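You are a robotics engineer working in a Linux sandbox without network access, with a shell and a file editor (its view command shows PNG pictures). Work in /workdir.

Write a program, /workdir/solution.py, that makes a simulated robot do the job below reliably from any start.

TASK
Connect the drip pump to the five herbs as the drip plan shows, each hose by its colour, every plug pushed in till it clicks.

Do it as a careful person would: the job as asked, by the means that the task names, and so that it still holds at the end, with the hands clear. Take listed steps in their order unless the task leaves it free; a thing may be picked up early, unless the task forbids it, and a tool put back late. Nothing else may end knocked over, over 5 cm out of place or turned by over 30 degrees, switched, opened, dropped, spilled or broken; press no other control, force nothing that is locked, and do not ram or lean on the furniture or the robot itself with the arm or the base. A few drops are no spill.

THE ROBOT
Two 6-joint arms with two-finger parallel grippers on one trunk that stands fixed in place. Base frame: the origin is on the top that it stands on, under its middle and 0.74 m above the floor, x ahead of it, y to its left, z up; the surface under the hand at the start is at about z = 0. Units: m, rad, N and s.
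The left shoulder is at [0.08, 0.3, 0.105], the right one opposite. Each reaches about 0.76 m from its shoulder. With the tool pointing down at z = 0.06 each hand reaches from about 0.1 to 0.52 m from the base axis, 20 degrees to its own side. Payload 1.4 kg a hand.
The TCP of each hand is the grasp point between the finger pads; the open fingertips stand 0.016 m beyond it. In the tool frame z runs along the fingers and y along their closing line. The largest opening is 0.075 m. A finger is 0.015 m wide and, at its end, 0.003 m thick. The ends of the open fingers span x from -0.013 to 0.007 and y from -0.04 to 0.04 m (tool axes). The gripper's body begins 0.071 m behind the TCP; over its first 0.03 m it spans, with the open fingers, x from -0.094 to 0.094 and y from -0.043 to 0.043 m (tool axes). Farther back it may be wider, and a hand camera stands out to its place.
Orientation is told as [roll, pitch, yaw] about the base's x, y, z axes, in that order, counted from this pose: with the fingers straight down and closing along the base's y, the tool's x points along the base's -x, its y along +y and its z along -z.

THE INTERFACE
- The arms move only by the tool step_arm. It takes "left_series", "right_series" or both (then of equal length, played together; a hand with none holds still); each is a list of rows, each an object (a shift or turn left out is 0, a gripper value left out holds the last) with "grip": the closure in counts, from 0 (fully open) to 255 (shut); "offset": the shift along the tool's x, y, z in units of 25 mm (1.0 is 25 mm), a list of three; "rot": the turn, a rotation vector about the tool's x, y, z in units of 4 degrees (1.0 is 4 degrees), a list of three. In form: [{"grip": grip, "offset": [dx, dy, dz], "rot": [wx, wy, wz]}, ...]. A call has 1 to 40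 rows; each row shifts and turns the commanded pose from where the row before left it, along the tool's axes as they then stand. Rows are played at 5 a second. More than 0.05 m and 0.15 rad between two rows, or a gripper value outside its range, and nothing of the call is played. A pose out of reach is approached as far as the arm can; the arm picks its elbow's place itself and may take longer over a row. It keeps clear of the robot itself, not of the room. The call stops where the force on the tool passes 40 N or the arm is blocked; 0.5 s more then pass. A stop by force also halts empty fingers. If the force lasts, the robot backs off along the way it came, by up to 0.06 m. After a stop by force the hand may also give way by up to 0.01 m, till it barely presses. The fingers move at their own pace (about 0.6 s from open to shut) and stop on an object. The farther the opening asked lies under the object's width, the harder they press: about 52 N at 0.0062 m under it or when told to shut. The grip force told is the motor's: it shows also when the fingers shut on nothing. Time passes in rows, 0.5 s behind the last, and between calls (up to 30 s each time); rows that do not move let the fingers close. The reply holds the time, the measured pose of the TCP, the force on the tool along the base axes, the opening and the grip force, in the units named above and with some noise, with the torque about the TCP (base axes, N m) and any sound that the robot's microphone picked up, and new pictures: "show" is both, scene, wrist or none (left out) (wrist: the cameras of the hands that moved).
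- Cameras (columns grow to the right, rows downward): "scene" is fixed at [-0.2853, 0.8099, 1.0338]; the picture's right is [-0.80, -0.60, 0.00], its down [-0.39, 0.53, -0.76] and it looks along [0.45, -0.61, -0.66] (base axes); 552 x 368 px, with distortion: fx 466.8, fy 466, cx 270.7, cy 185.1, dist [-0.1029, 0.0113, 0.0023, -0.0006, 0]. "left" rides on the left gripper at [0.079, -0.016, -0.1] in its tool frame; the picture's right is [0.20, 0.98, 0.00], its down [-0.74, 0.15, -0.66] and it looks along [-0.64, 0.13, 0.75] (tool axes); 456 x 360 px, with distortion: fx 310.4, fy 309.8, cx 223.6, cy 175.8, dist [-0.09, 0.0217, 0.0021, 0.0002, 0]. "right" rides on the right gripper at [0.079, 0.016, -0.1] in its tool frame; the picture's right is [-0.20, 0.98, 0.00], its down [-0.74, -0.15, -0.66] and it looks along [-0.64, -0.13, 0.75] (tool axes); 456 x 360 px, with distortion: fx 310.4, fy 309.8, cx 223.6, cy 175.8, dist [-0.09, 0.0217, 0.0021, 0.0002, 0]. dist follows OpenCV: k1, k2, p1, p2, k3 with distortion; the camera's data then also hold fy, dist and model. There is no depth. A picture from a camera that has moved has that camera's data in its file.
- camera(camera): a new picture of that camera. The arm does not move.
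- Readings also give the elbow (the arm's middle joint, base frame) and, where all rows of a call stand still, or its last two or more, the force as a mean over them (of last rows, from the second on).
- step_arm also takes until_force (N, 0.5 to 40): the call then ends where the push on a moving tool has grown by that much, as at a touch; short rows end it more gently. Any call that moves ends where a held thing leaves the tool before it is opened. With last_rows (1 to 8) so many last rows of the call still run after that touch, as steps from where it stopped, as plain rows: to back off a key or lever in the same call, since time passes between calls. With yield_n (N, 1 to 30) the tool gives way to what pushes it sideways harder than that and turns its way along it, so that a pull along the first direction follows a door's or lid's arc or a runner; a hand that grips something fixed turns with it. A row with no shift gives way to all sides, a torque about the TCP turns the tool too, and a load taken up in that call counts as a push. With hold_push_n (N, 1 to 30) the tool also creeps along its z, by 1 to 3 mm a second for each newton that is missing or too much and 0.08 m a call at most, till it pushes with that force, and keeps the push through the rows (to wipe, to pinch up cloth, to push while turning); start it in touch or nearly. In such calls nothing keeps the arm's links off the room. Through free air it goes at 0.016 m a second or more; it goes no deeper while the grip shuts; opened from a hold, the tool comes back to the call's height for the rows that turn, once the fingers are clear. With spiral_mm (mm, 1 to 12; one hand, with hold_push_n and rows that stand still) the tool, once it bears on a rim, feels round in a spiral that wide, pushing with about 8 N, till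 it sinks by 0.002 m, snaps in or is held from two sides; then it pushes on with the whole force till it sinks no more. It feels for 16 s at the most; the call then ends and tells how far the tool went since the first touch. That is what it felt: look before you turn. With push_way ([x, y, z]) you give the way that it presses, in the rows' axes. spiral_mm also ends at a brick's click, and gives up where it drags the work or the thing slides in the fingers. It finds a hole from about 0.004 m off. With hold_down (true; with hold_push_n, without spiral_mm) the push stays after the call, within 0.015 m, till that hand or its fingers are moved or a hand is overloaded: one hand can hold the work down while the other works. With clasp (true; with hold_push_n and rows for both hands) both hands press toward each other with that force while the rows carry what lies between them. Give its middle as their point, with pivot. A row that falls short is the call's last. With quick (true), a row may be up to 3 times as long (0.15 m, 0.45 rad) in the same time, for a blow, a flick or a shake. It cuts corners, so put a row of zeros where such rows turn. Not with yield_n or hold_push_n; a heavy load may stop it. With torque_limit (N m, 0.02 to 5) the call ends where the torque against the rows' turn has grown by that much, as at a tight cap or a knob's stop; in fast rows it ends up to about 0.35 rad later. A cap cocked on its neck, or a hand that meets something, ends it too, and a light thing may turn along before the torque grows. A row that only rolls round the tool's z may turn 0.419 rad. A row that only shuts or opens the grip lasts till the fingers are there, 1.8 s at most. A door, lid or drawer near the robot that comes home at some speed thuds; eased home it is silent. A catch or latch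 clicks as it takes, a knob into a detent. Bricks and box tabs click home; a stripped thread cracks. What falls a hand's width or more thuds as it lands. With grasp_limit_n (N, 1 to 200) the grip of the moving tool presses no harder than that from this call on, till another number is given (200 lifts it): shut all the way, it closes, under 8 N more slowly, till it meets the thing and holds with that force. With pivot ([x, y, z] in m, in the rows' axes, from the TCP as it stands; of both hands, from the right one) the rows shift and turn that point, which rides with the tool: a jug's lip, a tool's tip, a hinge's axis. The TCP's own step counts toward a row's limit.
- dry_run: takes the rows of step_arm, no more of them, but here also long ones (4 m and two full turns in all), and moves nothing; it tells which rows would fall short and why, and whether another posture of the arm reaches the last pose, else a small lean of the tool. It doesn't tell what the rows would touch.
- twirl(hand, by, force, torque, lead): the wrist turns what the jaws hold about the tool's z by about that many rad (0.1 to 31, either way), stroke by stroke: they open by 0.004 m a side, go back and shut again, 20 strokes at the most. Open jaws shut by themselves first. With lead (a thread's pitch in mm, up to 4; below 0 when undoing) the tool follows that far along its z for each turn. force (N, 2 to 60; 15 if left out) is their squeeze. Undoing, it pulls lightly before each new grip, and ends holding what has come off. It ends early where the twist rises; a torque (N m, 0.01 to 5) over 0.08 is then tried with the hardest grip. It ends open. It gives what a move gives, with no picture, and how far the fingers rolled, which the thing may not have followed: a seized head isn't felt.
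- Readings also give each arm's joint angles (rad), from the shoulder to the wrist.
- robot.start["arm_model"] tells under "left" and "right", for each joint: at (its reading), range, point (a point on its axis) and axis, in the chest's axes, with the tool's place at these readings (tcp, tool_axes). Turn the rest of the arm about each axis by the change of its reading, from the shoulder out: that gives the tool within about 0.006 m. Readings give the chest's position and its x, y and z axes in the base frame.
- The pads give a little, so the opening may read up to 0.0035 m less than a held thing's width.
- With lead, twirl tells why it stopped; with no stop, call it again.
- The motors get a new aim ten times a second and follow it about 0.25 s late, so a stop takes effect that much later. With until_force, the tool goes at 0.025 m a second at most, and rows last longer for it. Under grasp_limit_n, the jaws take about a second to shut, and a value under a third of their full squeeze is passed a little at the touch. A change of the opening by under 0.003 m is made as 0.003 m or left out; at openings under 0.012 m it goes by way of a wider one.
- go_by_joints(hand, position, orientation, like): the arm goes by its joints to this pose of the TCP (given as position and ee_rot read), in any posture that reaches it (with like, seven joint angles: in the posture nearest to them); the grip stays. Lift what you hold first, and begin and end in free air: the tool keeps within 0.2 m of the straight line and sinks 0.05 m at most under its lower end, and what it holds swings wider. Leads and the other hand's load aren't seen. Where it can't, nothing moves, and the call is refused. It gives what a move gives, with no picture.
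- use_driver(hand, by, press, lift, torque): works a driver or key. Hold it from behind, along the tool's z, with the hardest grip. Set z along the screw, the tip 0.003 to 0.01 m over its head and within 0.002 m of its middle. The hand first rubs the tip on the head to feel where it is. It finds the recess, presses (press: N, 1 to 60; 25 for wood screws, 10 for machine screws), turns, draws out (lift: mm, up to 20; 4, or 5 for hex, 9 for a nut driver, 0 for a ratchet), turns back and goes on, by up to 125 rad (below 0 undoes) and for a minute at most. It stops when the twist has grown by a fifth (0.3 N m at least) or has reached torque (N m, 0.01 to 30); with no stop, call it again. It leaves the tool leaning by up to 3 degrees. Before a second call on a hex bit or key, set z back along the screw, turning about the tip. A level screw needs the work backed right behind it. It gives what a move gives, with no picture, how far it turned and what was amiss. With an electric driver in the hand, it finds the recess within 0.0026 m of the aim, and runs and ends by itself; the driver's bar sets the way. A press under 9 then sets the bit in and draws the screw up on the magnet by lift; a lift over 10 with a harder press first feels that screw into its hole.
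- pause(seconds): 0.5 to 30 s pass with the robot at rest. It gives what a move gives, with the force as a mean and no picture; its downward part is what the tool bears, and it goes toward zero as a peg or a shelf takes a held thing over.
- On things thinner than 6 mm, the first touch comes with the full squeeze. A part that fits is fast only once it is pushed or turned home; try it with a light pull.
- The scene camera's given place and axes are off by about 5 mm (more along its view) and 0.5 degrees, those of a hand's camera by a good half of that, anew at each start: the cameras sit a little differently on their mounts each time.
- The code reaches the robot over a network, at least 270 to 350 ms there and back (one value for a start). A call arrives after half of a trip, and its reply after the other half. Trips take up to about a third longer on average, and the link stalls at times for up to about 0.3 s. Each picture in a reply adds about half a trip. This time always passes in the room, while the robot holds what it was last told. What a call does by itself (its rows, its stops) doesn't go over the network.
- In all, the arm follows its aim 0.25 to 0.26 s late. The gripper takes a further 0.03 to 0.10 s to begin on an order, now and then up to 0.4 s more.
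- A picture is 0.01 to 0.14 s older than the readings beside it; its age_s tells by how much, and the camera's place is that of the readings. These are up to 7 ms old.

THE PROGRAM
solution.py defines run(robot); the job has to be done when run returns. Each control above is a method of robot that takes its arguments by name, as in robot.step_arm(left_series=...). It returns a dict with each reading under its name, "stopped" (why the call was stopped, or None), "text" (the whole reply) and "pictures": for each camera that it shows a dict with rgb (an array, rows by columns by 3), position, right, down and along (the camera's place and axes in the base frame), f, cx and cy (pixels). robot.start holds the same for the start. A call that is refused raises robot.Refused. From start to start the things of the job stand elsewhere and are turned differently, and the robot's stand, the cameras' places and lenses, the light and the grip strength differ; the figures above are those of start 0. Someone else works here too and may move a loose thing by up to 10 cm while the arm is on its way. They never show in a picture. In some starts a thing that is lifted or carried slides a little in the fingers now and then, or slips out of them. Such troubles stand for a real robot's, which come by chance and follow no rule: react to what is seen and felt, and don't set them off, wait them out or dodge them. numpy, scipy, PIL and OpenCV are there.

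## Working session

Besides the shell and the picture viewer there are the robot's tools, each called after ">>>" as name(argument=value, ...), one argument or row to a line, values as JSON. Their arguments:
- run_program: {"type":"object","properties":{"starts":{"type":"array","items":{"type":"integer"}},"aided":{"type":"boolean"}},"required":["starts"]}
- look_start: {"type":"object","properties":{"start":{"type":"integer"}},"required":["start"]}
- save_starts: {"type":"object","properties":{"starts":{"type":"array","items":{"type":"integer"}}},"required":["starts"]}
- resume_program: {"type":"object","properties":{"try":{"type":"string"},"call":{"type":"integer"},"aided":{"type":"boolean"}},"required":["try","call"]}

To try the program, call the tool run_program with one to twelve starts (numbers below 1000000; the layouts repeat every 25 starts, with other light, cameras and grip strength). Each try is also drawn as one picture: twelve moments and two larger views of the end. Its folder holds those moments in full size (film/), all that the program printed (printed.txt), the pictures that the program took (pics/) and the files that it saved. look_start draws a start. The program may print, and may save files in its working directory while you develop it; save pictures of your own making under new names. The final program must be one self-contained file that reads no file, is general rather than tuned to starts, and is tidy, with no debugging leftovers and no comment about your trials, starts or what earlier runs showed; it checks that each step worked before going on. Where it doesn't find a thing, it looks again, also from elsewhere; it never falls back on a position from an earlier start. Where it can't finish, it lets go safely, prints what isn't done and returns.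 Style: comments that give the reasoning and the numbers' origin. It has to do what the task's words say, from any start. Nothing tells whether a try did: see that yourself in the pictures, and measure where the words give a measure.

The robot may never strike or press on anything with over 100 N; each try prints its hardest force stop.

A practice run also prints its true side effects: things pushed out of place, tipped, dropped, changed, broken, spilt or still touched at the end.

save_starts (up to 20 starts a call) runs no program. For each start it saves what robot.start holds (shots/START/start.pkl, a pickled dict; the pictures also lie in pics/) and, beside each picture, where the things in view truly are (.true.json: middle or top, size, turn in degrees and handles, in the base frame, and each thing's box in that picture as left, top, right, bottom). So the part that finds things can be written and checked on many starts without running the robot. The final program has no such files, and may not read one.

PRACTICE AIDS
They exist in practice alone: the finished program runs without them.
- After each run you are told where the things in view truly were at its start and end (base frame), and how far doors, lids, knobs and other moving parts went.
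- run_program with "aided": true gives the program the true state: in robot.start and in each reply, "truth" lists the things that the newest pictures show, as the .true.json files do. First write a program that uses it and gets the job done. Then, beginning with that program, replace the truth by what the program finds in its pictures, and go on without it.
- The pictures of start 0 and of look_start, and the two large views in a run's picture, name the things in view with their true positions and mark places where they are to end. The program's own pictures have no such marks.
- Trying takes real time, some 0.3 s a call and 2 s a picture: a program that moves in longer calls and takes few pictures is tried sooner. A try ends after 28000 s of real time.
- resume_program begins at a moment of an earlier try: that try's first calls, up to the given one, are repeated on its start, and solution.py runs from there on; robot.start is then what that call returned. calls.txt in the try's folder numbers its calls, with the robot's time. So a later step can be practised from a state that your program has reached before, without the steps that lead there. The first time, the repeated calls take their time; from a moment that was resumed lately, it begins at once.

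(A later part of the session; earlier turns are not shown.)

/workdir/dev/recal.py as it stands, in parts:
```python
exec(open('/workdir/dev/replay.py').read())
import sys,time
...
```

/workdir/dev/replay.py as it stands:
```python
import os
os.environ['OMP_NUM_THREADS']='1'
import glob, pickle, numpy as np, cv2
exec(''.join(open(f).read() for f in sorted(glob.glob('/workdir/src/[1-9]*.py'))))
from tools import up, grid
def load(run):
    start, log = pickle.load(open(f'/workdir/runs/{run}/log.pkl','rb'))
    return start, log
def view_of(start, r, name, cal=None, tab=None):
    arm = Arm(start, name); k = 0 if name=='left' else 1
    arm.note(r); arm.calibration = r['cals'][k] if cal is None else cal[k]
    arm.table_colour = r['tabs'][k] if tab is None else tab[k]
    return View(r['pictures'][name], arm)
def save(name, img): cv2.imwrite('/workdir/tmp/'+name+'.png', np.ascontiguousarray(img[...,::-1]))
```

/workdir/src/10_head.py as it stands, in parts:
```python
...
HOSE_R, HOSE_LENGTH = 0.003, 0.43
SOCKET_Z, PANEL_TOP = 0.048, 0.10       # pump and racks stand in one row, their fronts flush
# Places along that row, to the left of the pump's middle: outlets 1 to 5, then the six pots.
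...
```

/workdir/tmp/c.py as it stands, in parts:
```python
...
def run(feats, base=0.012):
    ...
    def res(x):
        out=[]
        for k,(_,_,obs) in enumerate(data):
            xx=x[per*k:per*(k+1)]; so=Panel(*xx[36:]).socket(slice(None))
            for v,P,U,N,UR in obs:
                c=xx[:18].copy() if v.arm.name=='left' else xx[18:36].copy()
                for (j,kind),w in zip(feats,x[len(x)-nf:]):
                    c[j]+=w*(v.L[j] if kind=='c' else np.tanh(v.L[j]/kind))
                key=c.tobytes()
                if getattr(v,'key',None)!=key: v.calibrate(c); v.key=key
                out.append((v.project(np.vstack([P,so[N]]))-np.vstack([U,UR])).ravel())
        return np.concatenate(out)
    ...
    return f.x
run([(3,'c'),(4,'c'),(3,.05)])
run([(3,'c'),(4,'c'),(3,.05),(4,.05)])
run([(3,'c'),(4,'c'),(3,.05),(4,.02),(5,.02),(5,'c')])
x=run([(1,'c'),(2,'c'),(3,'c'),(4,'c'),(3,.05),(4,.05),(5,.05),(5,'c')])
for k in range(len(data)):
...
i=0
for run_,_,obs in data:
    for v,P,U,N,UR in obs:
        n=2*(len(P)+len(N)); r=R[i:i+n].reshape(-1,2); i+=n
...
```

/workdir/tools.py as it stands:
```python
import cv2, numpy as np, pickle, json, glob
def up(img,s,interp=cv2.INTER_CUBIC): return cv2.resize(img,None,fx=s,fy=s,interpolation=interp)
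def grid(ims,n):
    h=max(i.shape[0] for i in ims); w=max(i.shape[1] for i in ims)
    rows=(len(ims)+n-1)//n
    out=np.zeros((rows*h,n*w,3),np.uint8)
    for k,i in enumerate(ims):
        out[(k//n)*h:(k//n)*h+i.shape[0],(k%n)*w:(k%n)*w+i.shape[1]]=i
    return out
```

```bash
cd /workdir && cat runs/008_start0/printed.txt | head -60; cat > dev/pics.py <<'EOF'
exec(open('/workdir/dev/replay.py').read())
import sys
run=sys.argv[1]; tags=sys.argv[2].split(','); n=int(sys.argv[3]) if len(sys.argv)>3 else 4
sel=eval('slice(%s)'%sys.argv[4]) if len(sys.argv)>4 else slice(None)
start,log=load(run)
ims=[]
for i,r in enumerate(log):
    for name,p in r['pictures'].items():
        if r['tag'] in tags and name!='scene':
            im=np.ascontiguousarray(p['rgb'][::-1,::-1])
            cv2.putText(im,f"{i} {r['tag']} {name[0]}",(5,15),0,0.5,(255,255,0),1); ims.append(im)
ims=ims[sel]
print(len(ims)); save('p',grid(ims,n))
EOF
python dev/pics.py 008_start0 hover1,hover2,down,shut,lifted,pre,low,aligned,pushed,opened,away 4 0,12
```

```text
fit [0.28 0.26] panel [ 0.41788046 -0.0061464   0.048     ] -0.00865294692274938
pick right white [225.6 122.5  10.2] yaw 82.7 pitch 0.0 m [0.87 0.62 0.46] miss 2.9749263461931212e-05
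  seen white [227.  129.1   8. ] yaw 80.1 pitch 0.0 m [0.75 0.   0.24]
      settle [ 3.1  4.4 -0.2] [ 0.6 -0.1 -0.6] [-1. -6.  0.]
      settle [-1.2 -0.2  0.4] [ 0.4  0.1 -0.3] [-2. -5. -1.]
      settle [-0.8 -0.6 -0.1] [ 0.2  0.1 -0.4] [1. 3. 1.]
      settle [-0.6 -0.5  0.1] [ 0.1 -0.2  0. ] [2. 3. 0.]
  fit  white [227.1 125.5   8. ] yaw 87.5 pitch 1.8 m [0.17 0.   0.66]
      settle [0.4 3.  0.5] [ 0.4 -0.3  0.8] [0. 0. 3.]
      settle [-0.7 -0.4 -0. ] [0.1 0.  0.3] [-2. -4.  0.]
      settle [ 0.2 -0.8 -0.1] [0.1 0.  0.2] [-2. -4. -0.]
      settle [-0.2  0.2  0.1] [-0.2 -0.1 -0.1] [2. 3. 2.]
  gap 0.0147
  seat [ 1.8 -0.6 11.4] [ 2.   0.  11.7]
      settle [ 1.8  0.7 -1.6] [ 0.3 -0.5 -0.2] [0. 0. 2.]
      settle [0.9 0.7 1. ] [ 0.2 -0.5 -0.1] [-2. -1.  2.]
      settle [-0.9 -0.1  0.9] [-0.2 -0.1 -0.1] [-0.  0.  1.]
      settle [-0.3  0.1  1.4] [-0.1 -0.1 -0.1] [2. 2. 2.]
  rings [[0.0, 1.7, -0.8], [0.0, 2.3, -0.2], [0.0, 2.7, -0.0], [0.0, 0.8, -36.7]]
      settle [-0.3 -1.1 -1.2] [-0.5  0.6 -0.1] [-3. -5. -1.]
      settle [-1.   1.  -0.6] [-0.2  0.3  0.1] [-2. -1.  0.]
      settle [-0.5  0.5 -0.6] [-0.2  0.3 -0. ] [-2. -2.  1.]
      settle [0.5 0.5 0.9] [ 0.2 -0.1 -0.2] [-3. -4. -2.]
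   stopped: stopped in row 3 (right hand): it sank and bears again, or is held from two sides; the commanded pose is now the measured one
  pushed [-13.7  -3.6   1.4] [-14.  -2.   5.] 0.0147
   ['time: 149.7', 'the right tool went since the first touch: [0.0053, -0.0008, 0.0018]', 'stopped in row 3 (right hand): it sank and bears again, or is held from two sides; the commanded pose is now the measured one']
  opened [-1.1  0.4 -0.4] [-4.  4.  2.]
  away [ 3.6  0.4 -1.4]
pick left green [ 317.1 -269.2    7.5] yaw -88.1 pitch 0.0 m [0.96 0.78 0.46] miss 3.861558240868865e-05
  seen green [ 317.3 -269.9    8. ] yaw -86.5 pitch 0.0 m [0.85 0.07 0.84]
      settle [-0.6 -1.3 -3. ] [ 0.3 -0.5  0. ] [-4.  9. -1.]
      settle [-2.7  1.7 -4.1] [ 0.8  0.1 -0.1] [1. 0. 2.]
      settle [ 0.9 -2.6  7.4] [-0.5 -0.5 -0.1] [ 1.  1. -3.]
      settle [-2.3  4.5 -7.2] [ 0.9  0.3 -0.1] [-6. 11. -2.]
  fit  green [ 317.1 -266.8    9.1] yaw -86.7 pitch -1.9 m [0.69 0.   0.92]
      settle [ 1.1 -4.9  0.1] [-1.4 -1.1 -0.4] [ 2. -3.  4.]
      settle [-2.8  3.  -2.6] [ 0.6 -0.1 -0.4] [ 4. -6.  1.]
      settle [-2.1  2.6 -0.1] [ 0.7 -0.1 -0.3] [ 5. -9.  2.]
      settle [ 0.2  2.4 -0.4] [ 0.8  0.  -0. ] [  6. -11.   0.]
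  gap 0.0147
  seat [ 4.3  0.9 13.5] [ 2.   0.  11.7]
      settle [-1.2 -0.7  0.9] [ 0.1 -1.  -0.3] [ 3. -6. -0.]
      settle [-0.3 -0.1  1. ] [ 0.2 -0.5 -0.2] [ 3. -6. -0.]
      settle [-0.5  0.   0.2] [ 0.3 -0.4 -0.2] [ 3. -5. -0.]
  rings [[-0.0, -1.1, 0.7], [-0.0, -2.2, 1.9], [-0.0, -1.0, 1.0]]
      settle [-3.8  0.8 -3.7] [ 1.1 -0.1 -0.4] [-4.  7. -2.]
      settle [-0.4  0.6 -1.4] [ 0.7 -0.4 -0.1] [ 1. -1.  1.]
      settle [ 0.3  0.8 -1. ] [ 0.5 -0.2 -0. ] [-0.  0.  2.]
      settle [ 0.9  0.2 -0.5] [ 0.4 -0.3 -0.1] [-0.  0.  1.]
  pushed [-24.3   1.9 -10.4] [-10.   5.  -0.] 0.0147
   ['time: 206.8', 'the left tool went since the first touch: [0.0015, -0.0041, -0.0085]']
  opened [10.2 -1.6  3.3] [-7. -4. -1.]
  away [25.7 -5.4 10.6]
   travel fell short left [-0.011 -0.014 -0.037]  turn about the tool's z of: [2.094, -2.443]
chest position: [0.0001, -0.0002, 0.1051]
chest axes: [[1.0, 0.0, 0.0], [0.0, 1.0, 0.0], [0.0, 0.0, 1.0]]
pick right yellow [193.4 276.5   8. ] yaw 76.3 pitch 0.0 m [0.94 0.62 0.41] miss 6.350481546795936e-06
  seen yellow [194.2 278.8   8. ] yaw 81.0 pitch 0.0 m [0.88 0.64 0.61]
      settle [-3.7  6.5  1. ] [0.7 0.6 1. ] [-2. -9. -0.]
      settle [-3.  -2.9  0.4] [-0.3  0.5  0.4] [-3. -9. -0.]
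12
```

View /workdir/tmp/p.png

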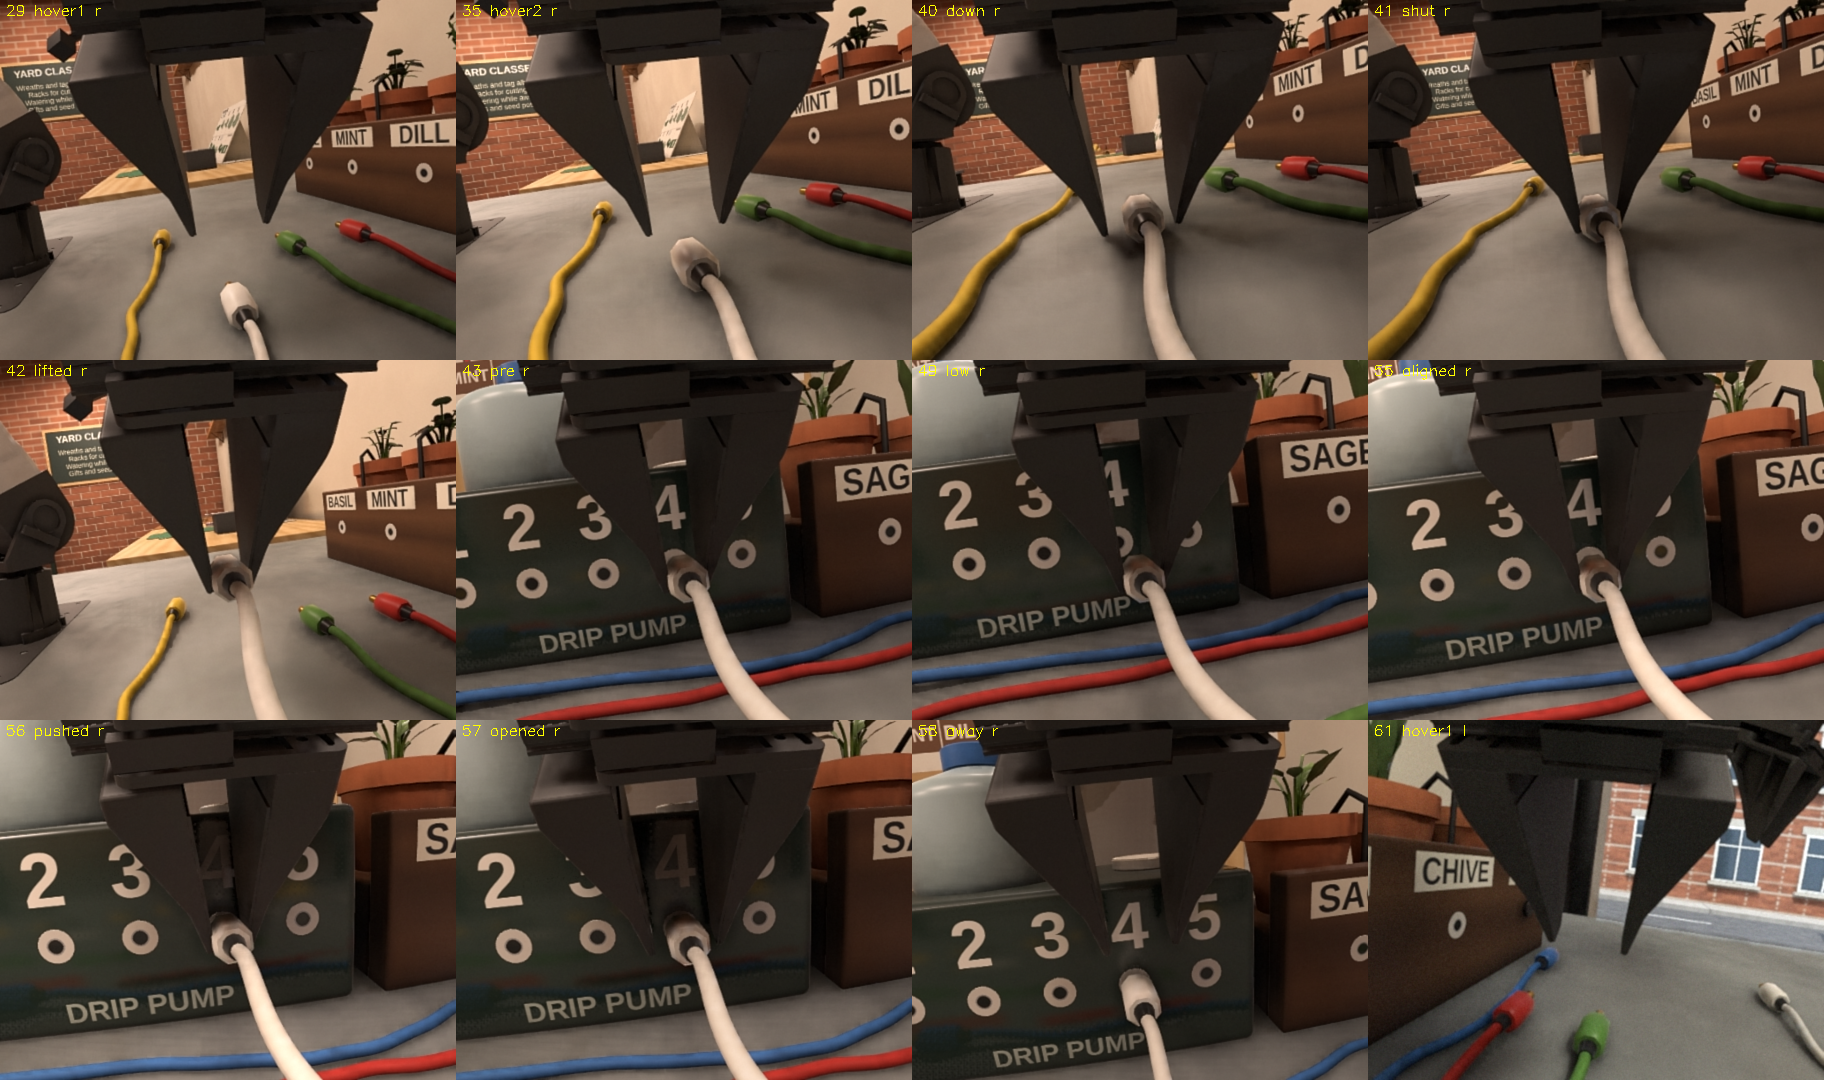

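```bash
cd /workdir && cat > tmp/a.py <<'EOF'
exec(open('dev/replay.py').read())
import sys
start,log=load(sys.argv[1])
for i,r in enumerate(log):
    if r['tag'] in ('aligned','pushed','opened','away','shut','down') and r['pictures']:
        T=[t for t in r['truth'] if 'plug' in t['name'] and (t['centre'][2]>0.02)]
        print(i,r['tag'],r['time'],[(t['name'],t['centre'],t['yaw'],t['tilt']) for t in T], [k for k in r if 'sound' in k or 'hear' in k])
print(log[56]['text'])
print([t for t in log[58]['truth'] if 'white' in t['name']])
EOF
python tmp/a.py 008_start0; python dev/pics.py 008_start0 aligned,pushed,opened,away 4 4,12
```

```text
40 down 116.8 [] []
41 shut 118.6 [] []
55 aligned 138.7 [('white plug', [0.399, -0.039, 0.05], -69.0, 90)] []
56 pushed 149.7 [('white plug', [0.415, -0.041, 0.051], -145.0, 86)] []
57 opened 151.3 [('white plug', [0.414, -0.041, 0.051], -124.0, 89)] []
58 away 152.7 [('white plug', [0.414, -0.041, 0.051], -124.0, 89)] []
59 away 153.9 [('white plug', [0.414, -0.041, 0.051], -124.0, 89)] []
73 down 176.9 [('white plug', [0.414, -0.041, 0.051], -124.0, 89)] []
74 shut 178.7 [('white plug', [0.414, -0.041, 0.051], -124.0, 89)] []
86 aligned 196.2 [('white plug', [0.414, -0.041, 0.05], -111.0, 89), ('green plug', [0.403, -0.077, 0.045], -116.0, 90)] []
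87 pushed 206.8 [('white plug', [0.414, -0.04, 0.05], -103.0, 89), ('green plug', [0.406, -0.083, 0.035], -23.0, 82)] []
88 opened 208.3 [('white plug', [0.414, -0.04, 0.05], -103.0, 89)] []
89 away 209.9 [('white plug', [0.414, -0.04, 0.05], -103.0, 89)] []
90 away 211.1 [('white plug', [0.414, -0.04, 0.05], -103.0, 89)] []
104 down 236.5 [('white plug', [0.414, -0.04, 0.05], -103.0, 89)] []
105 shut 238.3 [('white plug', [0.414, -0.04, 0.05], -103.0, 89)] []
119 aligned 258.1 [('yellow plug', [0.406, 0.039, 0.049], -28.0, 91), ('white plug', [0.414, -0.04, 0.05], -103.0, 89)] []
120 pushed 264.7 [('yellow plug', [0.415, 0.039, 0.051], -145.0, 86), ('white plug', [0.414, -0.04, 0.05], -103.0, 89)] []
121 opened 266.3 [('yellow plug', [0.415, 0.039, 0.051], -125.0, 88), ('white plug', [0.414, -0.04, 0.05], -103.0, 89)] []
122 away 267.7 [('yellow plug', [0.415, 0.039, 0.051], -124.0, 88), ('white plug', [0.414, -0.04, 0.05], -103.0, 89)] []
123 away 268.9 [('yellow plug', [0.415, 0.039, 0.051], -124.0, 89), ('white plug', [0.414, -0.04, 0.05], -103.0, 89)] []
time: 149.7
left_position: [0.2025, 0.4527, 0.1606]
left_ee_rot: [-0.003, -0.463, 0.706]
left_ft_force: [0.0, 0.6, 0.4]
left_mean force: [0.83, -0.65, 0.0]
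left_ft_torque: [0.03, 0.01, 0.02]
left_finger_gap: 0.0
left_grasp_force: 39.9
left_joint angles: [-0.845, -0.489, 0.0, 2.072, 1.101, 1.506, -0.124]
left_elbow: [-0.0093, 0.2222, 0.3381]
right_position: [0.4095, -0.0343, 0.0679]
right_ee_rot: [0.016, -0.658, 0.021]
right_ft_force: [-2.6, 3.6, 2.2]
right_mean force: [-14.01, -2.22, 5.44]
right_ft_torque: [-0.22, -0.3, -0.09]
right_finger_gap: 0.0147
right_grasp_force: 52.3
right_joint angles: [0.747, 0.323, 0.0, 1.751, 0.534, 1.976, 0.607]
right_elbow: [0.1359, -0.229, 0.355]
right joints allow a turn about the tool's z of: [1.396, -2.793]
the right tool went since the first touch: [0.0053, -0.0008, 0.0018]
chest position: [0.0002, -0.0002, 0.1051]
chest axes: [[1.0, 0.0, 0.0001], [0.0, 1.0, 0.0], [-0.0001, 0.0, 1.0]]
stopped in row 3 (right hand): it sank and bears again, or is held from two sides; the commanded pose is now the measured one
[{'name': 'white hose', 'centre': [0.253, -0.167, 0.018], 'corners': [[0.393, -0.041, 0.051], [0.341, -0.045, 0.043], [0.201, -0.359, 0.008], [0.201, -0.359, 0.008]], 'top_z': 0.052}, {'name': 'white plug', 'centre': [0.414, -0.041, 0.051], 'size': [0.016, 0.016, 0.047], 'yaw': -124.0, 'tilt': 89, 'foot_top_z': [0.042, 0.059]}, {'name': 'white plug', 'centre': [0.203, -0.38, 0.008], 'size': [0.016, 0.016, 0.047], 'yaw': -175.0, 'tilt': 90, 'foot_top_z': [-0.001, 0.017]}]
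8
```

View /workdir/tmp/p.png

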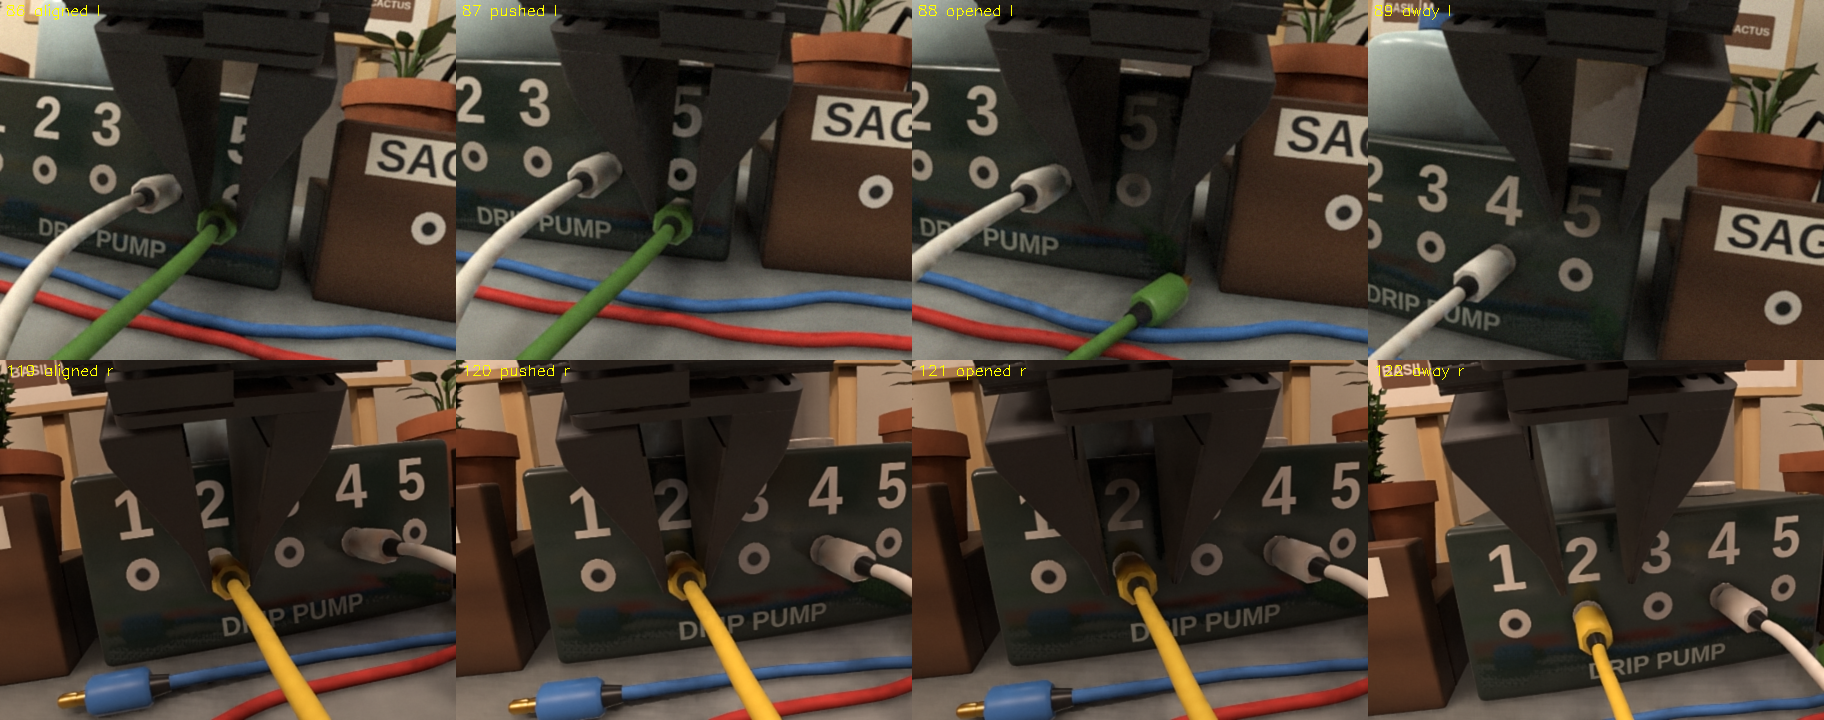

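```bash
cd /workdir && sed -n 52,60p runs/008_start0/calls.txt | cut -c1-200; sed -i 's/SOCKET_Z, PANEL_TOP = 0.048, 0.10 /SOCKET_Z, PANEL_TOP = 0.050, 0.10 /' src/10_head.py; cat > solution.py <<'EOF'
import numpy as np
def show(r):
    T=[(t['centre'],t['tilt']) for t in r['truth'] if t['name']=='white plug' and t['centre'][2]>.02]
    print(r['time'], r['right_position'], r['right_ee_rot'], r['right_ft_force'], T, [l for l in r['text'].split('\n') if not l.startswith(('left','right','chest','time'))])
def run(robot):
    t=np.radians(41); ax=np.array([-np.cos(t),0,np.sin(t)])
    for i in range(12):
        r=robot.step_arm(right_series=[{'offset':(ax*0.002/0.025).tolist()}],show='wrist'); show(r)
        if r['stopped']: break
    print(r.keys())
EOF
```

```text
52 135.0 s step_arm
53 136.2 s step_arm
54 137.5 s step_arm
55 138.7 s step_arm
56 139.0 s camera
57 149.7 s step_arm
58 151.3 s step_arm
59 152.7 s step_arm
60 153.9 s step_arm
```

>>> resume_program(
  try="008_start0",
  call=57,
  aided=true,
)

```text
start 0: the program ran to its end; ended at 164 s after 12 calls; force stops 0; side effects: drip white hose a is still touched; picture: runs/009_start0/film.png
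truly, at the start (base frame, m): blue hose middle [0.397, -0.14, 0.004]; blue plug middle [0.401, -0.375, 0.008], turned 39.0 degrees; yellow hose middle [0.17, 0.051, 0.004]; yellow plug middle [0.205, 0.283, 0.008], turned 23.0 degrees; yellow plug middle [0.136, -0.181, 0.008], turned 41.0 degrees; red hose middle [0.372, -0.038, 0.004]; red plug middle [0.364, 0.196, 0.008], turned 111.0 degrees; red plug middle [0.381, -0.272, 0.008], turned 20.0 degrees; white hose middle [0.224, -0.104, 0.004]; white plug middle [0.238, 0.13, 0.008], turned 12.0 degrees; white plug middle [0.211, -0.339, 0.008], turned 6.0 degrees; green hose middle [0.32, -0.032, 0.004]; green plug middle [0.305, 0.202, 0.008], turned 11.0 degrees; green plug middle [0.333, -0.267, 0.008], turned 15.0 degrees
truly, at the end (base frame, m): blue hose middle [0.397, -0.14, 0.004]; blue plug middle [0.401, -0.375, 0.008], turned 39.0 degrees; yellow hose middle [0.17, 0.051, 0.004]; yellow plug middle [0.205, 0.283, 0.008], turned 23.0 degrees; yellow plug middle [0.136, -0.181, 0.008], turned 41.0 degrees; red hose middle [0.372, -0.038, 0.004]; red plug middle [0.381, -0.272, 0.008], turned 20.0 degrees; white hose middle [0.251, -0.167, 0.023]; white plug middle [0.41, -0.041, 0.053], turned -164.0 degrees; white plug middle [0.202, -0.38, 0.008], turned -176.0 degrees; green hose middle [0.32, -0.032, 0.004]; green plug middle [0.305, 0.202, 0.008], turned 11.0 degrees; green plug middle [0.333, -0.267, 0.008], turned 15.0 degrees
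150.9 [0.4092, -0.0347, 0.0671] [0.016, -0.656, 0.021] [-12.1, 0.5, -3.1] [([0.415, -0.041, 0.051], 86)] []
152.1 [0.4094, -0.0347, 0.0671] [0.016, -0.651, 0.016] [-13.7, -1.5, -2.0] [([0.414, -0.041, 0.051], 86)] []
153.3 [0.4095, -0.0348, 0.067] [0.016, -0.646, 0.009] [-15.7, -0.9, -0.9] [([0.414, -0.041, 0.051], 86)] []
154.5 [0.4095, -0.035, 0.0669] [0.015, -0.639, 0.005] [-18.8, -0.7, 0.5] [([0.414, -0.041, 0.052], 86)] []
155.8 [0.41, -0.0353, 0.0669] [0.016, -0.634, 0.005] [-20.0, 1.1, 3.3] [([0.414, -0.041, 0.052], 85)] []
157.0 [0.4099, -0.0356, 0.0665] [0.016, -0.626, 0.007] [-22.7, 0.4, 6.2] [([0.413, -0.041, 0.052], 85)] []
158.1 [0.4088, -0.0354, 0.0667] [0.014, -0.609, 0.014] [-22.0, -2.9, 9.4] [([0.412, -0.041, 0.052], 84)] []
159.3 [0.4089, -0.0357, 0.0666] [0.014, -0.604, 0.01] [-24.4, -1.7, 9.7] [([0.412, -0.041, 0.052], 84)] []
160.5 [0.4088, -0.0358, 0.0665] [0.014, -0.597, 0.009] [-27.4, -3.1, 12.1] [([0.412, -0.041, 0.052], 83)] []
161.7 [0.4086, -0.0363, 0.0663] [0.014, -0.59, 0.014] [-26.0, 0.0, 15.2] [([0.411, -0.041, 0.053], 83)] []
162.9 [0.4085, -0.0366, 0.0663] [0.014, -0.583, 0.017] [-27.1, 1.2, 15.8] [([0.411, -0.041, 0.053], 82)] []
164.1 [0.4082, -0.0368, 0.0662] [0.012, -0.573, 0.021] [-27.5, 0.4, 17.4] [([0.41, -0.041, 0.053], 82)] []
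dict_keys(['stopped', 'text', 'time', 'left_position', 'left_ee_rot', 'left_ft_force', 'left_ft_torque', 'left_finger_gap', 'left_grasp_force', 'left_joint angles', 'left_elbow', 'right_position', 'right_ee_rot', 'right_ft_force', 'right_ft_torque', 'right_finger_gap', 'right_grasp_force', 'right_joint angles', 'right_elbow', "right joints allow a turn about the tool's z of", 'chest position', 'chest axes', 'truth', 'pictures'])
```

```bash
cd /workdir && cat > tmp/a.py <<'EOF'
exec(open('dev/replay.py').read())
start,log=load('008_start0')
def crop(i,name,cx,cy,w=50,h=36):
    im=log[i]['pictures'][name]['rgb'][::-1,::-1]
    im=im[max(cy-h,0):cy+h,cx-w:cx+w]
    return up(np.clip(255*(im/255.)**0.7,0,255).astype(np.uint8),5)
save('p',grid([crop(119,'right',365,185),crop(120,'right',385,195),crop(86,'left',155,190),crop(89,'left',120,268),crop(119,'right',105,335),crop(122,'right',225,265)],3))
EOF
python tmp/a.py; ls runs/009_start0 runs/009_start0/film
```

```text
runs/009_start0:
calls.txt
film
film.png
pics
printed.txt
solution.py

runs/009_start0/film:
00_0s.png
01_12s.png
02_24s.png
03_35s.png
04_49s.png
05_61s.png
06_73s.png
07_85s.png
08_110s.png
09_125s.png
10_150s.png
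11_164s.png
```

View /workdir/tmp/p.png

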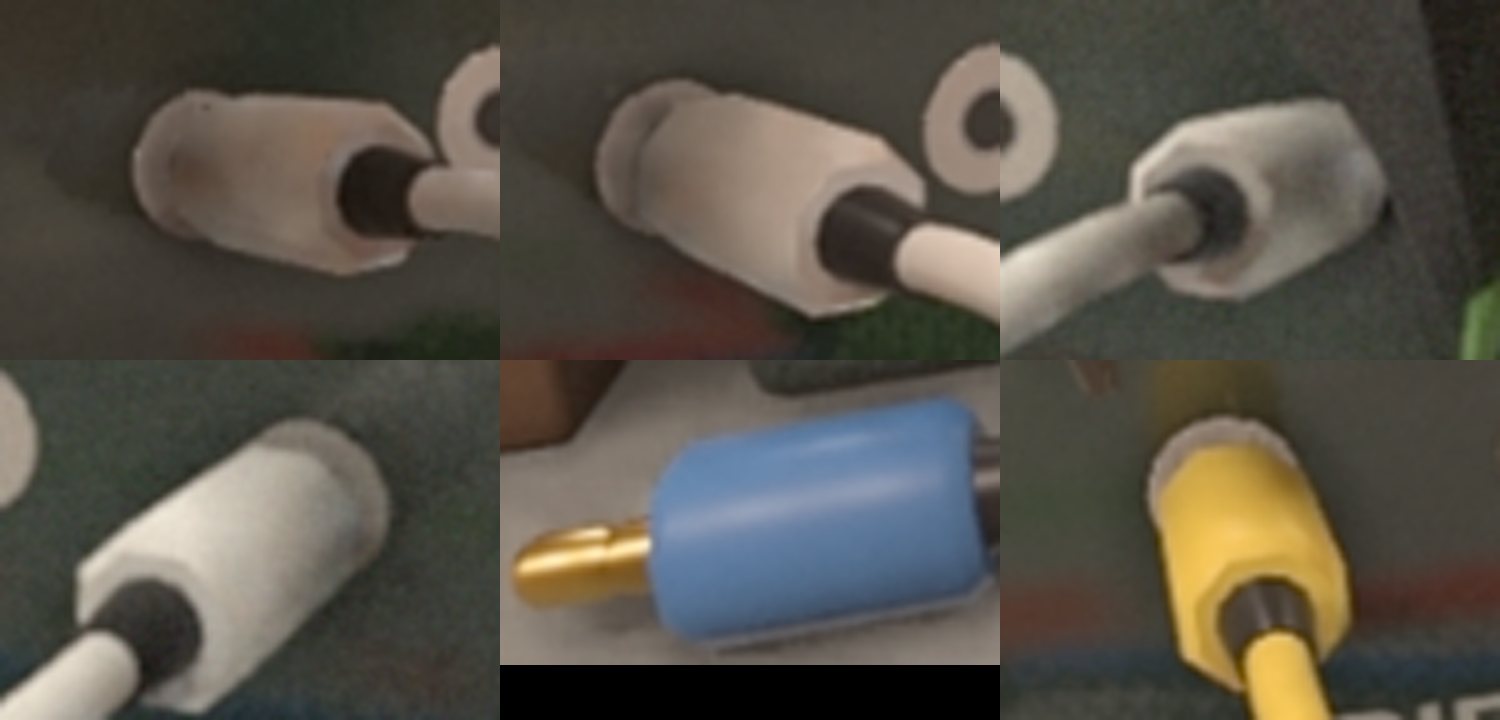

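```bash
cd /workdir && tail -8 runs/008_start0/calls.txt; sed -i "s/white plug/yellow plug/; s/range(12)/range(16)/; s/,show='wrist'/,show='none'/" solution.py
```

```text
118 256.8 s step_arm
119 258.1 s step_arm
120 258.4 s camera
121 264.7 s step_arm
122 266.3 s step_arm
123 267.7 s step_arm
124 268.9 s step_arm
125 273.3 s step_arm
```

>>> resume_program(
  try="008_start0",
  call=121,
  aided=true,
)

```text
start 0: the program ran to its end; ended at 275 s after 9 calls; force stops 1, the hardest at 41 N; side effects: drip yellow hose a is still touched; drip yellow hose b is still touched; picture: runs/010_start0/film.png
truly, at the start (base frame, m): blue hose middle [0.397, -0.14, 0.004]; blue plug middle [0.401, -0.375, 0.008], turned 39.0 degrees; yellow hose middle [0.17, 0.051, 0.004]; yellow plug middle [0.205, 0.283, 0.008], turned 23.0 degrees; yellow plug middle [0.136, -0.181, 0.008], turned 41.0 degrees; red hose middle [0.372, -0.038, 0.004]; red plug middle [0.364, 0.196, 0.008], turned 111.0 degrees; red plug middle [0.381, -0.272, 0.008], turned 20.0 degrees; white hose middle [0.224, -0.104, 0.004]; white plug middle [0.238, 0.13, 0.008], turned 12.0 degrees; white plug middle [0.211, -0.339, 0.008], turned 6.0 degrees; green hose middle [0.32, -0.032, 0.004]; green plug middle [0.305, 0.202, 0.008], turned 11.0 degrees; green plug middle [0.333, -0.267, 0.008], turned 15.0 degrees
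truly, at the end (base frame, m): blue hose middle [0.397, -0.14, 0.004]; blue plug middle [0.393, 0.094, 0.008], turned 2.0 degrees; blue plug middle [0.401, -0.375, 0.008], turned 2.0 degrees; yellow hose middle [0.224, -0.06, 0.019]; yellow plug middle [0.415, 0.04, 0.051], turned -145.0 degrees; yellow plug middle [0.105, -0.249, 0.008], turned 164.0 degrees; red hose middle [0.372, -0.038, 0.004]; red plug middle [0.381, -0.272, 0.008], turned 2.0 degrees; white hose middle [0.241, -0.147, 0.02]; white plug middle [0.414, -0.04, 0.05], turned -103.0 degrees; white plug middle [0.191, -0.352, 0.008], turned -173.0 degrees; green hose middle [0.283, 0.067, 0.004]; green plug middle [0.407, -0.1, 0.008], turned -38.0 degrees
265.9 [0.4021, 0.0466, 0.0688] [0.021, -0.644, 0.023] [-9.9, -4.4, -2.2] [([0.415, 0.039, 0.051], 86)] []
266.9 [0.4024, 0.0464, 0.0685] [0.021, -0.635, 0.023] [-10.7, -3.7, -0.1] [([0.415, 0.039, 0.051], 86)] []
267.9 [0.4026, 0.0462, 0.0684] [0.019, -0.632, 0.024] [-12.2, -5.0, 0.2] [([0.415, 0.039, 0.051], 86)] []
269.0 [0.4029, 0.0463, 0.0683] [0.016, -0.63, 0.016] [-17.8, -8.3, -1.5] [([0.415, 0.039, 0.051], 86)] []
270.1 [0.4035, 0.046, 0.0683] [0.014, -0.628, 0.007] [-24.1, -9.4, -1.8] [([0.415, 0.039, 0.051], 86)] []
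271.1 [0.4039, 0.0458, 0.0682] [0.014, -0.628, 0.002] [-26.5, -8.3, -2.4] [([0.415, 0.039, 0.051], 86)] []
272.1 [0.4041, 0.0457, 0.0679] [0.012, -0.627, -0.004] [-28.4, -7.6, -1.4] [([0.415, 0.04, 0.051], 86)] []
273.2 [0.4048, 0.0455, 0.0678] [0.011, -0.625, -0.011] [-35.1, -9.9, -2.0] [([0.415, 0.04, 0.051], 86)] []
274.6 [0.402, 0.0477, 0.0687] [0.013, -0.625, -0.011] [-3.3, 3.3, 3.0] [([0.415, 0.04, 0.051], 86)] ['stops so far: 1, the hardest at 41 N', 'stopped in row 1 (right hand): the force on the tool passed its limit at 41 N (the readings are from after the stop); the commanded pose is now the measured one']
dict_keys(['stopped', 'text', 'time', 'left_position', 'left_ee_rot', 'left_ft_force', 'left_ft_torque', 'left_finger_gap', 'left_grasp_force', 'left_joint angles', 'left_elbow', 'right_position', 'right_ee_rot', 'right_ft_force', 'right_ft_torque', 'right_finger_gap', 'right_grasp_force', 'right_joint angles', 'right_elbow', "right joints allow a turn about the tool's z of", 'chest position', 'chest axes', 'stops so far', 'stopped in row 1 (right hand)', 'truth', 'pictures'])
```

```bash
cd /workdir && sed -i "s/ax\*0.002/ax*-0.0015/; s/show='none'/show='wrist'/; s/print(r.keys())//; s/range(16)/range(14)/" solution.py; python tmp/b.py 007_start0 007_start3 007_start14 2>&1 | tail -1
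```

```text
(no output)
```

>>> resume_program(
  try="008_start0",
  call=121,
  aided=true,
)

```text
start 0: the program ran to its end; ended at 282 s after 14 calls; force stops 0; side effects: drip yellow hose a is still touched; drip yellow hose b is still touched; picture: runs/011_start0/film.png
truly, at the start (base frame, m): blue hose middle [0.397, -0.14, 0.004]; blue plug middle [0.401, -0.375, 0.008], turned 39.0 degrees; yellow hose middle [0.17, 0.051, 0.004]; yellow plug middle [0.205, 0.283, 0.008], turned 23.0 degrees; yellow plug middle [0.136, -0.181, 0.008], turned 41.0 degrees; red hose middle [0.372, -0.038, 0.004]; red plug middle [0.364, 0.196, 0.008], turned 111.0 degrees; red plug middle [0.381, -0.272, 0.008], turned 20.0 degrees; white hose middle [0.224, -0.104, 0.004]; white plug middle [0.238, 0.13, 0.008], turned 12.0 degrees; white plug middle [0.211, -0.339, 0.008], turned 6.0 degrees; green hose middle [0.32, -0.032, 0.004]; green plug middle [0.305, 0.202, 0.008], turned 11.0 degrees; green plug middle [0.333, -0.267, 0.008], turned 15.0 degrees
truly, at the end (base frame, m): blue hose middle [0.397, -0.14, 0.004]; blue plug middle [0.393, 0.094, 0.008], turned 2.0 degrees; blue plug middle [0.401, -0.375, 0.008], turned 2.0 degrees; yellow hose middle [0.223, -0.06, 0.018]; yellow plug middle [0.415, 0.04, 0.051], turned -141.0 degrees; yellow plug middle [0.105, -0.249, 0.008], turned 165.0 degrees; red hose middle [0.372, -0.038, 0.004]; red plug middle [0.381, -0.272, 0.008], turned 2.0 degrees; white hose middle [0.241, -0.147, 0.02]; white plug middle [0.414, -0.04, 0.05], turned -103.0 degrees; white plug middle [0.191, -0.352, 0.008], turned -173.0 degrees; green hose middle [0.283, 0.067, 0.004]; green plug middle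 [0.407, -0.1, 0.008], turned -38.0 degrees
265.9 [0.4012, 0.0468, 0.0691] [0.021, -0.648, 0.022] [0.2, 6.4, 2.2] [([0.415, 0.039, 0.051], 86)] []
267.1 [0.4008, 0.0472, 0.0692] [0.023, -0.649, 0.023] [1.7, 5.8, 3.6] [([0.415, 0.039, 0.051], 86)] []
268.3 [0.4004, 0.0478, 0.0691] [0.024, -0.651, 0.021] [3.4, 5.9, 2.6] [([0.415, 0.039, 0.051], 86)] []
269.5 [0.3996, 0.0484, 0.0696] [0.028, -0.653, 0.019] [4.5, 5.9, 2.0] [([0.415, 0.039, 0.051], 87)] []
270.7 [0.3995, 0.049, 0.0696] [0.028, -0.653, 0.019] [2.7, 3.3, -1.1] [([0.415, 0.039, 0.051], 87)] []
271.9 [0.3986, 0.0495, 0.0696] [0.031, -0.655, 0.017] [3.7, 6.0, 0.2] [([0.415, 0.039, 0.051], 87)] []
273.2 [0.3982, 0.0498, 0.0696] [0.037, -0.66, 0.012] [5.2, 6.9, 0.4] [([0.415, 0.039, 0.051], 87)] []
274.4 [0.3979, 0.05, 0.0699] [0.038, -0.663, 0.009] [7.3, 7.0, -1.5] [([0.415, 0.039, 0.051], 87)] []
275.6 [0.3975, 0.0503, 0.07] [0.043, -0.669, 0.003] [9.0, 7.8, -1.9] [([0.415, 0.039, 0.051], 88)] []
276.9 [0.3974, 0.0501, 0.0701] [0.045, -0.672, 0.0] [9.8, 8.3, -3.8] [([0.415, 0.039, 0.051], 88)] []
278.0 [0.3971, 0.0504, 0.0701] [0.048, -0.675, -0.002] [10.6, 6.6, -3.4] [([0.415, 0.039, 0.051], 88)] []
279.3 [0.3969, 0.0504, 0.0699] [0.05, -0.68, -0.005] [10.9, 7.7, -4.1] [([0.415, 0.039, 0.051], 88)] []
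280.4 [0.3968, 0.0509, 0.0698] [0.052, -0.682, -0.009] [10.6, 5.1, -6.8] [([0.415, 0.039, 0.051], 88)] []
281.6 [0.3964, 0.051, 0.0699] [0.058, -0.688, -0.016] [14.2, 8.2, -7.0] [([0.415, 0.04, 0.051], 89)] []
```

```bash
cd /workdir && sed -i "s/ax\*-0.0015/ax*(-0.02 if i==0 else -0.003)/; s/range(14)/range(12)/" solution.py; python - <<'EOF'
s=open('/workdir/tmp/c.py').read()
s=s.replace("c=xx[:18].copy() if v.arm.name=='left' else xx[18:36].copy()","c=xx[:18].copy() if v.arm.name=='left' else xx[18:36].copy(); c=np.r_[c[:9],c[12:18],0,0,0,0]")
a=s.index("run([(3,'c'),(4,'c'),(3,.05)])"); b=s.index("x=run(")
s=s[:a]+s[b:]; s=s[:s.index("i=0\nfor run_")]
s=s.replace("x=run([(1,'c'),(2,'c'),(3,'c'),(4,'c'),(3,.05),(4,.05),(5,.05),(5,'c')])","x=run([(1,'c'),(3,'c'),(4,'c'),(3,.05),(4,.05)])")
open('/workdir/tmp/c.py','w').write(s)
EOF
python tmp/c.py | tail -n +13
```

```text
[(1, 'c'), (3, 'c'), (4, 'c'), (3, 0.05), (4, 0.05)] cost 2 med 0.06 rms 0.12 [-0.15  0.88  0.01  2.96  0.04]
[-0.   0.1  0.4  1.  -0.2  0.5] [-0.2  0.3 -0.9] [0.2 0.  0.2] [ 0.    0.01 -0.01]
[ 0. -0.  0.  0. -0. -0.] [-0.  0. -0.] [ 0. -0. -0.] [ 0.  0. -0.]
[ 4.42717912e-01 -9.34539496e-02  2.85544763e-17]
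[-0. -0.  0.  0. -0.  0.] [ 0.  0. -0.] [-0.  0. -0.] [-0. -0.  0.]
[ 0. -0.  0.  0.  0.  0.] [0. 0. 0.] [ 0. -0. -0.] [ 0. -0.  0.]
[ 4.30000000e-01 -4.91567740e-02 -1.44242165e-17]
[ 0.1 -0.1  0.2 -0.4  0.4 -1. ] [11.2 -0.  -2.5] [ 0.2 -0.4  0.8] [-0.01  0.01  0.02]
[ 0. -0. -0. -0.  0.  0.] [ 0. -0. -0.] [-0.  0. -0.] [ 0. -0. -0.]
[ 0.45773044 -0.05872047  0.00109616]
```

>>> resume_program(
  try="008_start0",
  call=121,
  aided=true,
)

```text
start 0: the program ran to its end; ended at 280 s after 12 calls; force stops 0; side effects: drip yellow hose a is still touched; drip yellow hose b is still touched; picture: runs/012_start0/film.png
truly, at the start (base frame, m): blue hose middle [0.397, -0.14, 0.004]; blue plug middle [0.401, -0.375, 0.008], turned 39.0 degrees; yellow hose middle [0.17, 0.051, 0.004]; yellow plug middle [0.205, 0.283, 0.008], turned 23.0 degrees; yellow plug middle [0.136, -0.181, 0.008], turned 41.0 degrees; red hose middle [0.372, -0.038, 0.004]; red plug middle [0.364, 0.196, 0.008], turned 111.0 degrees; red plug middle [0.381, -0.272, 0.008], turned 20.0 degrees; white hose middle [0.224, -0.104, 0.004]; white plug middle [0.238, 0.13, 0.008], turned 12.0 degrees; white plug middle [0.211, -0.339, 0.008], turned 6.0 degrees; green hose middle [0.32, -0.032, 0.004]; green plug middle [0.305, 0.202, 0.008], turned 11.0 degrees; green plug middle [0.333, -0.267, 0.008], turned 15.0 degrees
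truly, at the end (base frame, m): blue hose middle [0.397, -0.14, 0.004]; blue plug middle [0.393, 0.094, 0.008], turned 2.0 degrees; blue plug middle [0.401, -0.375, 0.008], turned 2.0 degrees; yellow hose middle [0.186, -0.061, 0.019]; yellow plug middle [0.369, 0.034, 0.053], turned -140.0 degrees; yellow plug middle [0.104, -0.26, 0.008], turned 176.0 degrees; red hose middle [0.372, -0.038, 0.004]; red plug middle [0.381, -0.272, 0.008], turned 2.0 degrees; white hose middle [0.241, -0.147, 0.02]; white plug middle [0.414, -0.04, 0.05], turned -103.0 degrees; white plug middle [0.191, -0.352, 0.008], turned -173.0 degrees; green hose middle [0.283, 0.067, 0.004]; green plug middle [0.407, -0.1, 0.008], turned -38.0 degrees
265.9 [0.3963, 0.0506, 0.0696] [0.051, -0.686, -0.007] [11.8, 7.8, -7.5] [([0.415, 0.039, 0.051], 89)] []
267.1 [0.3958, 0.0509, 0.0696] [0.058, -0.693, -0.017] [13.3, 8.5, -6.4] [([0.415, 0.04, 0.05], 89)] []
268.3 [0.3847, 0.0478, 0.0708] [0.028, -0.673, 0.01] [2.8, 2.9, 0.5] [([0.402, 0.037, 0.052], 88)] []
269.5 [0.3788, 0.0448, 0.0702] [0.01, -0.66, 0.024] [4.8, 5.5, 0.1] [([0.396, 0.034, 0.052], 87)] []
270.7 [0.3761, 0.0454, 0.0706] [0.012, -0.66, 0.023] [4.1, 5.2, -0.4] [([0.393, 0.034, 0.053], 87)] []
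271.9 [0.3728, 0.045, 0.0701] [0.012, -0.656, 0.025] [3.7, 5.5, 0.4] [([0.39, 0.034, 0.052], 87)] []
273.2 [0.3686, 0.0445, 0.0699] [0.012, -0.654, 0.026] [3.9, 4.9, -0.4] [([0.386, 0.033, 0.052], 87)] []
274.4 [0.3655, 0.0461, 0.071] [0.017, -0.654, 0.024] [3.5, 4.1, 0.1] [([0.382, 0.035, 0.053], 87)] []
275.6 [0.362, 0.0449, 0.0704] [0.015, -0.651, 0.024] [3.7, 6.1, 0.2] [([0.379, 0.034, 0.052], 87)] []
276.9 [0.3589, 0.046, 0.0712] [0.021, -0.649, 0.024] [2.7, 6.1, 0.4] [([0.376, 0.035, 0.053], 87)] []
278.0 [0.3555, 0.0445, 0.0707] [0.018, -0.648, 0.027] [4.2, 4.3, -0.1] [([0.373, 0.033, 0.053], 86)] []
279.3 [0.3522, 0.0447, 0.0707] [0.018, -0.648, 0.027] [3.2, 5.8, 0.3] [([0.37, 0.033, 0.053], 87)] []
```

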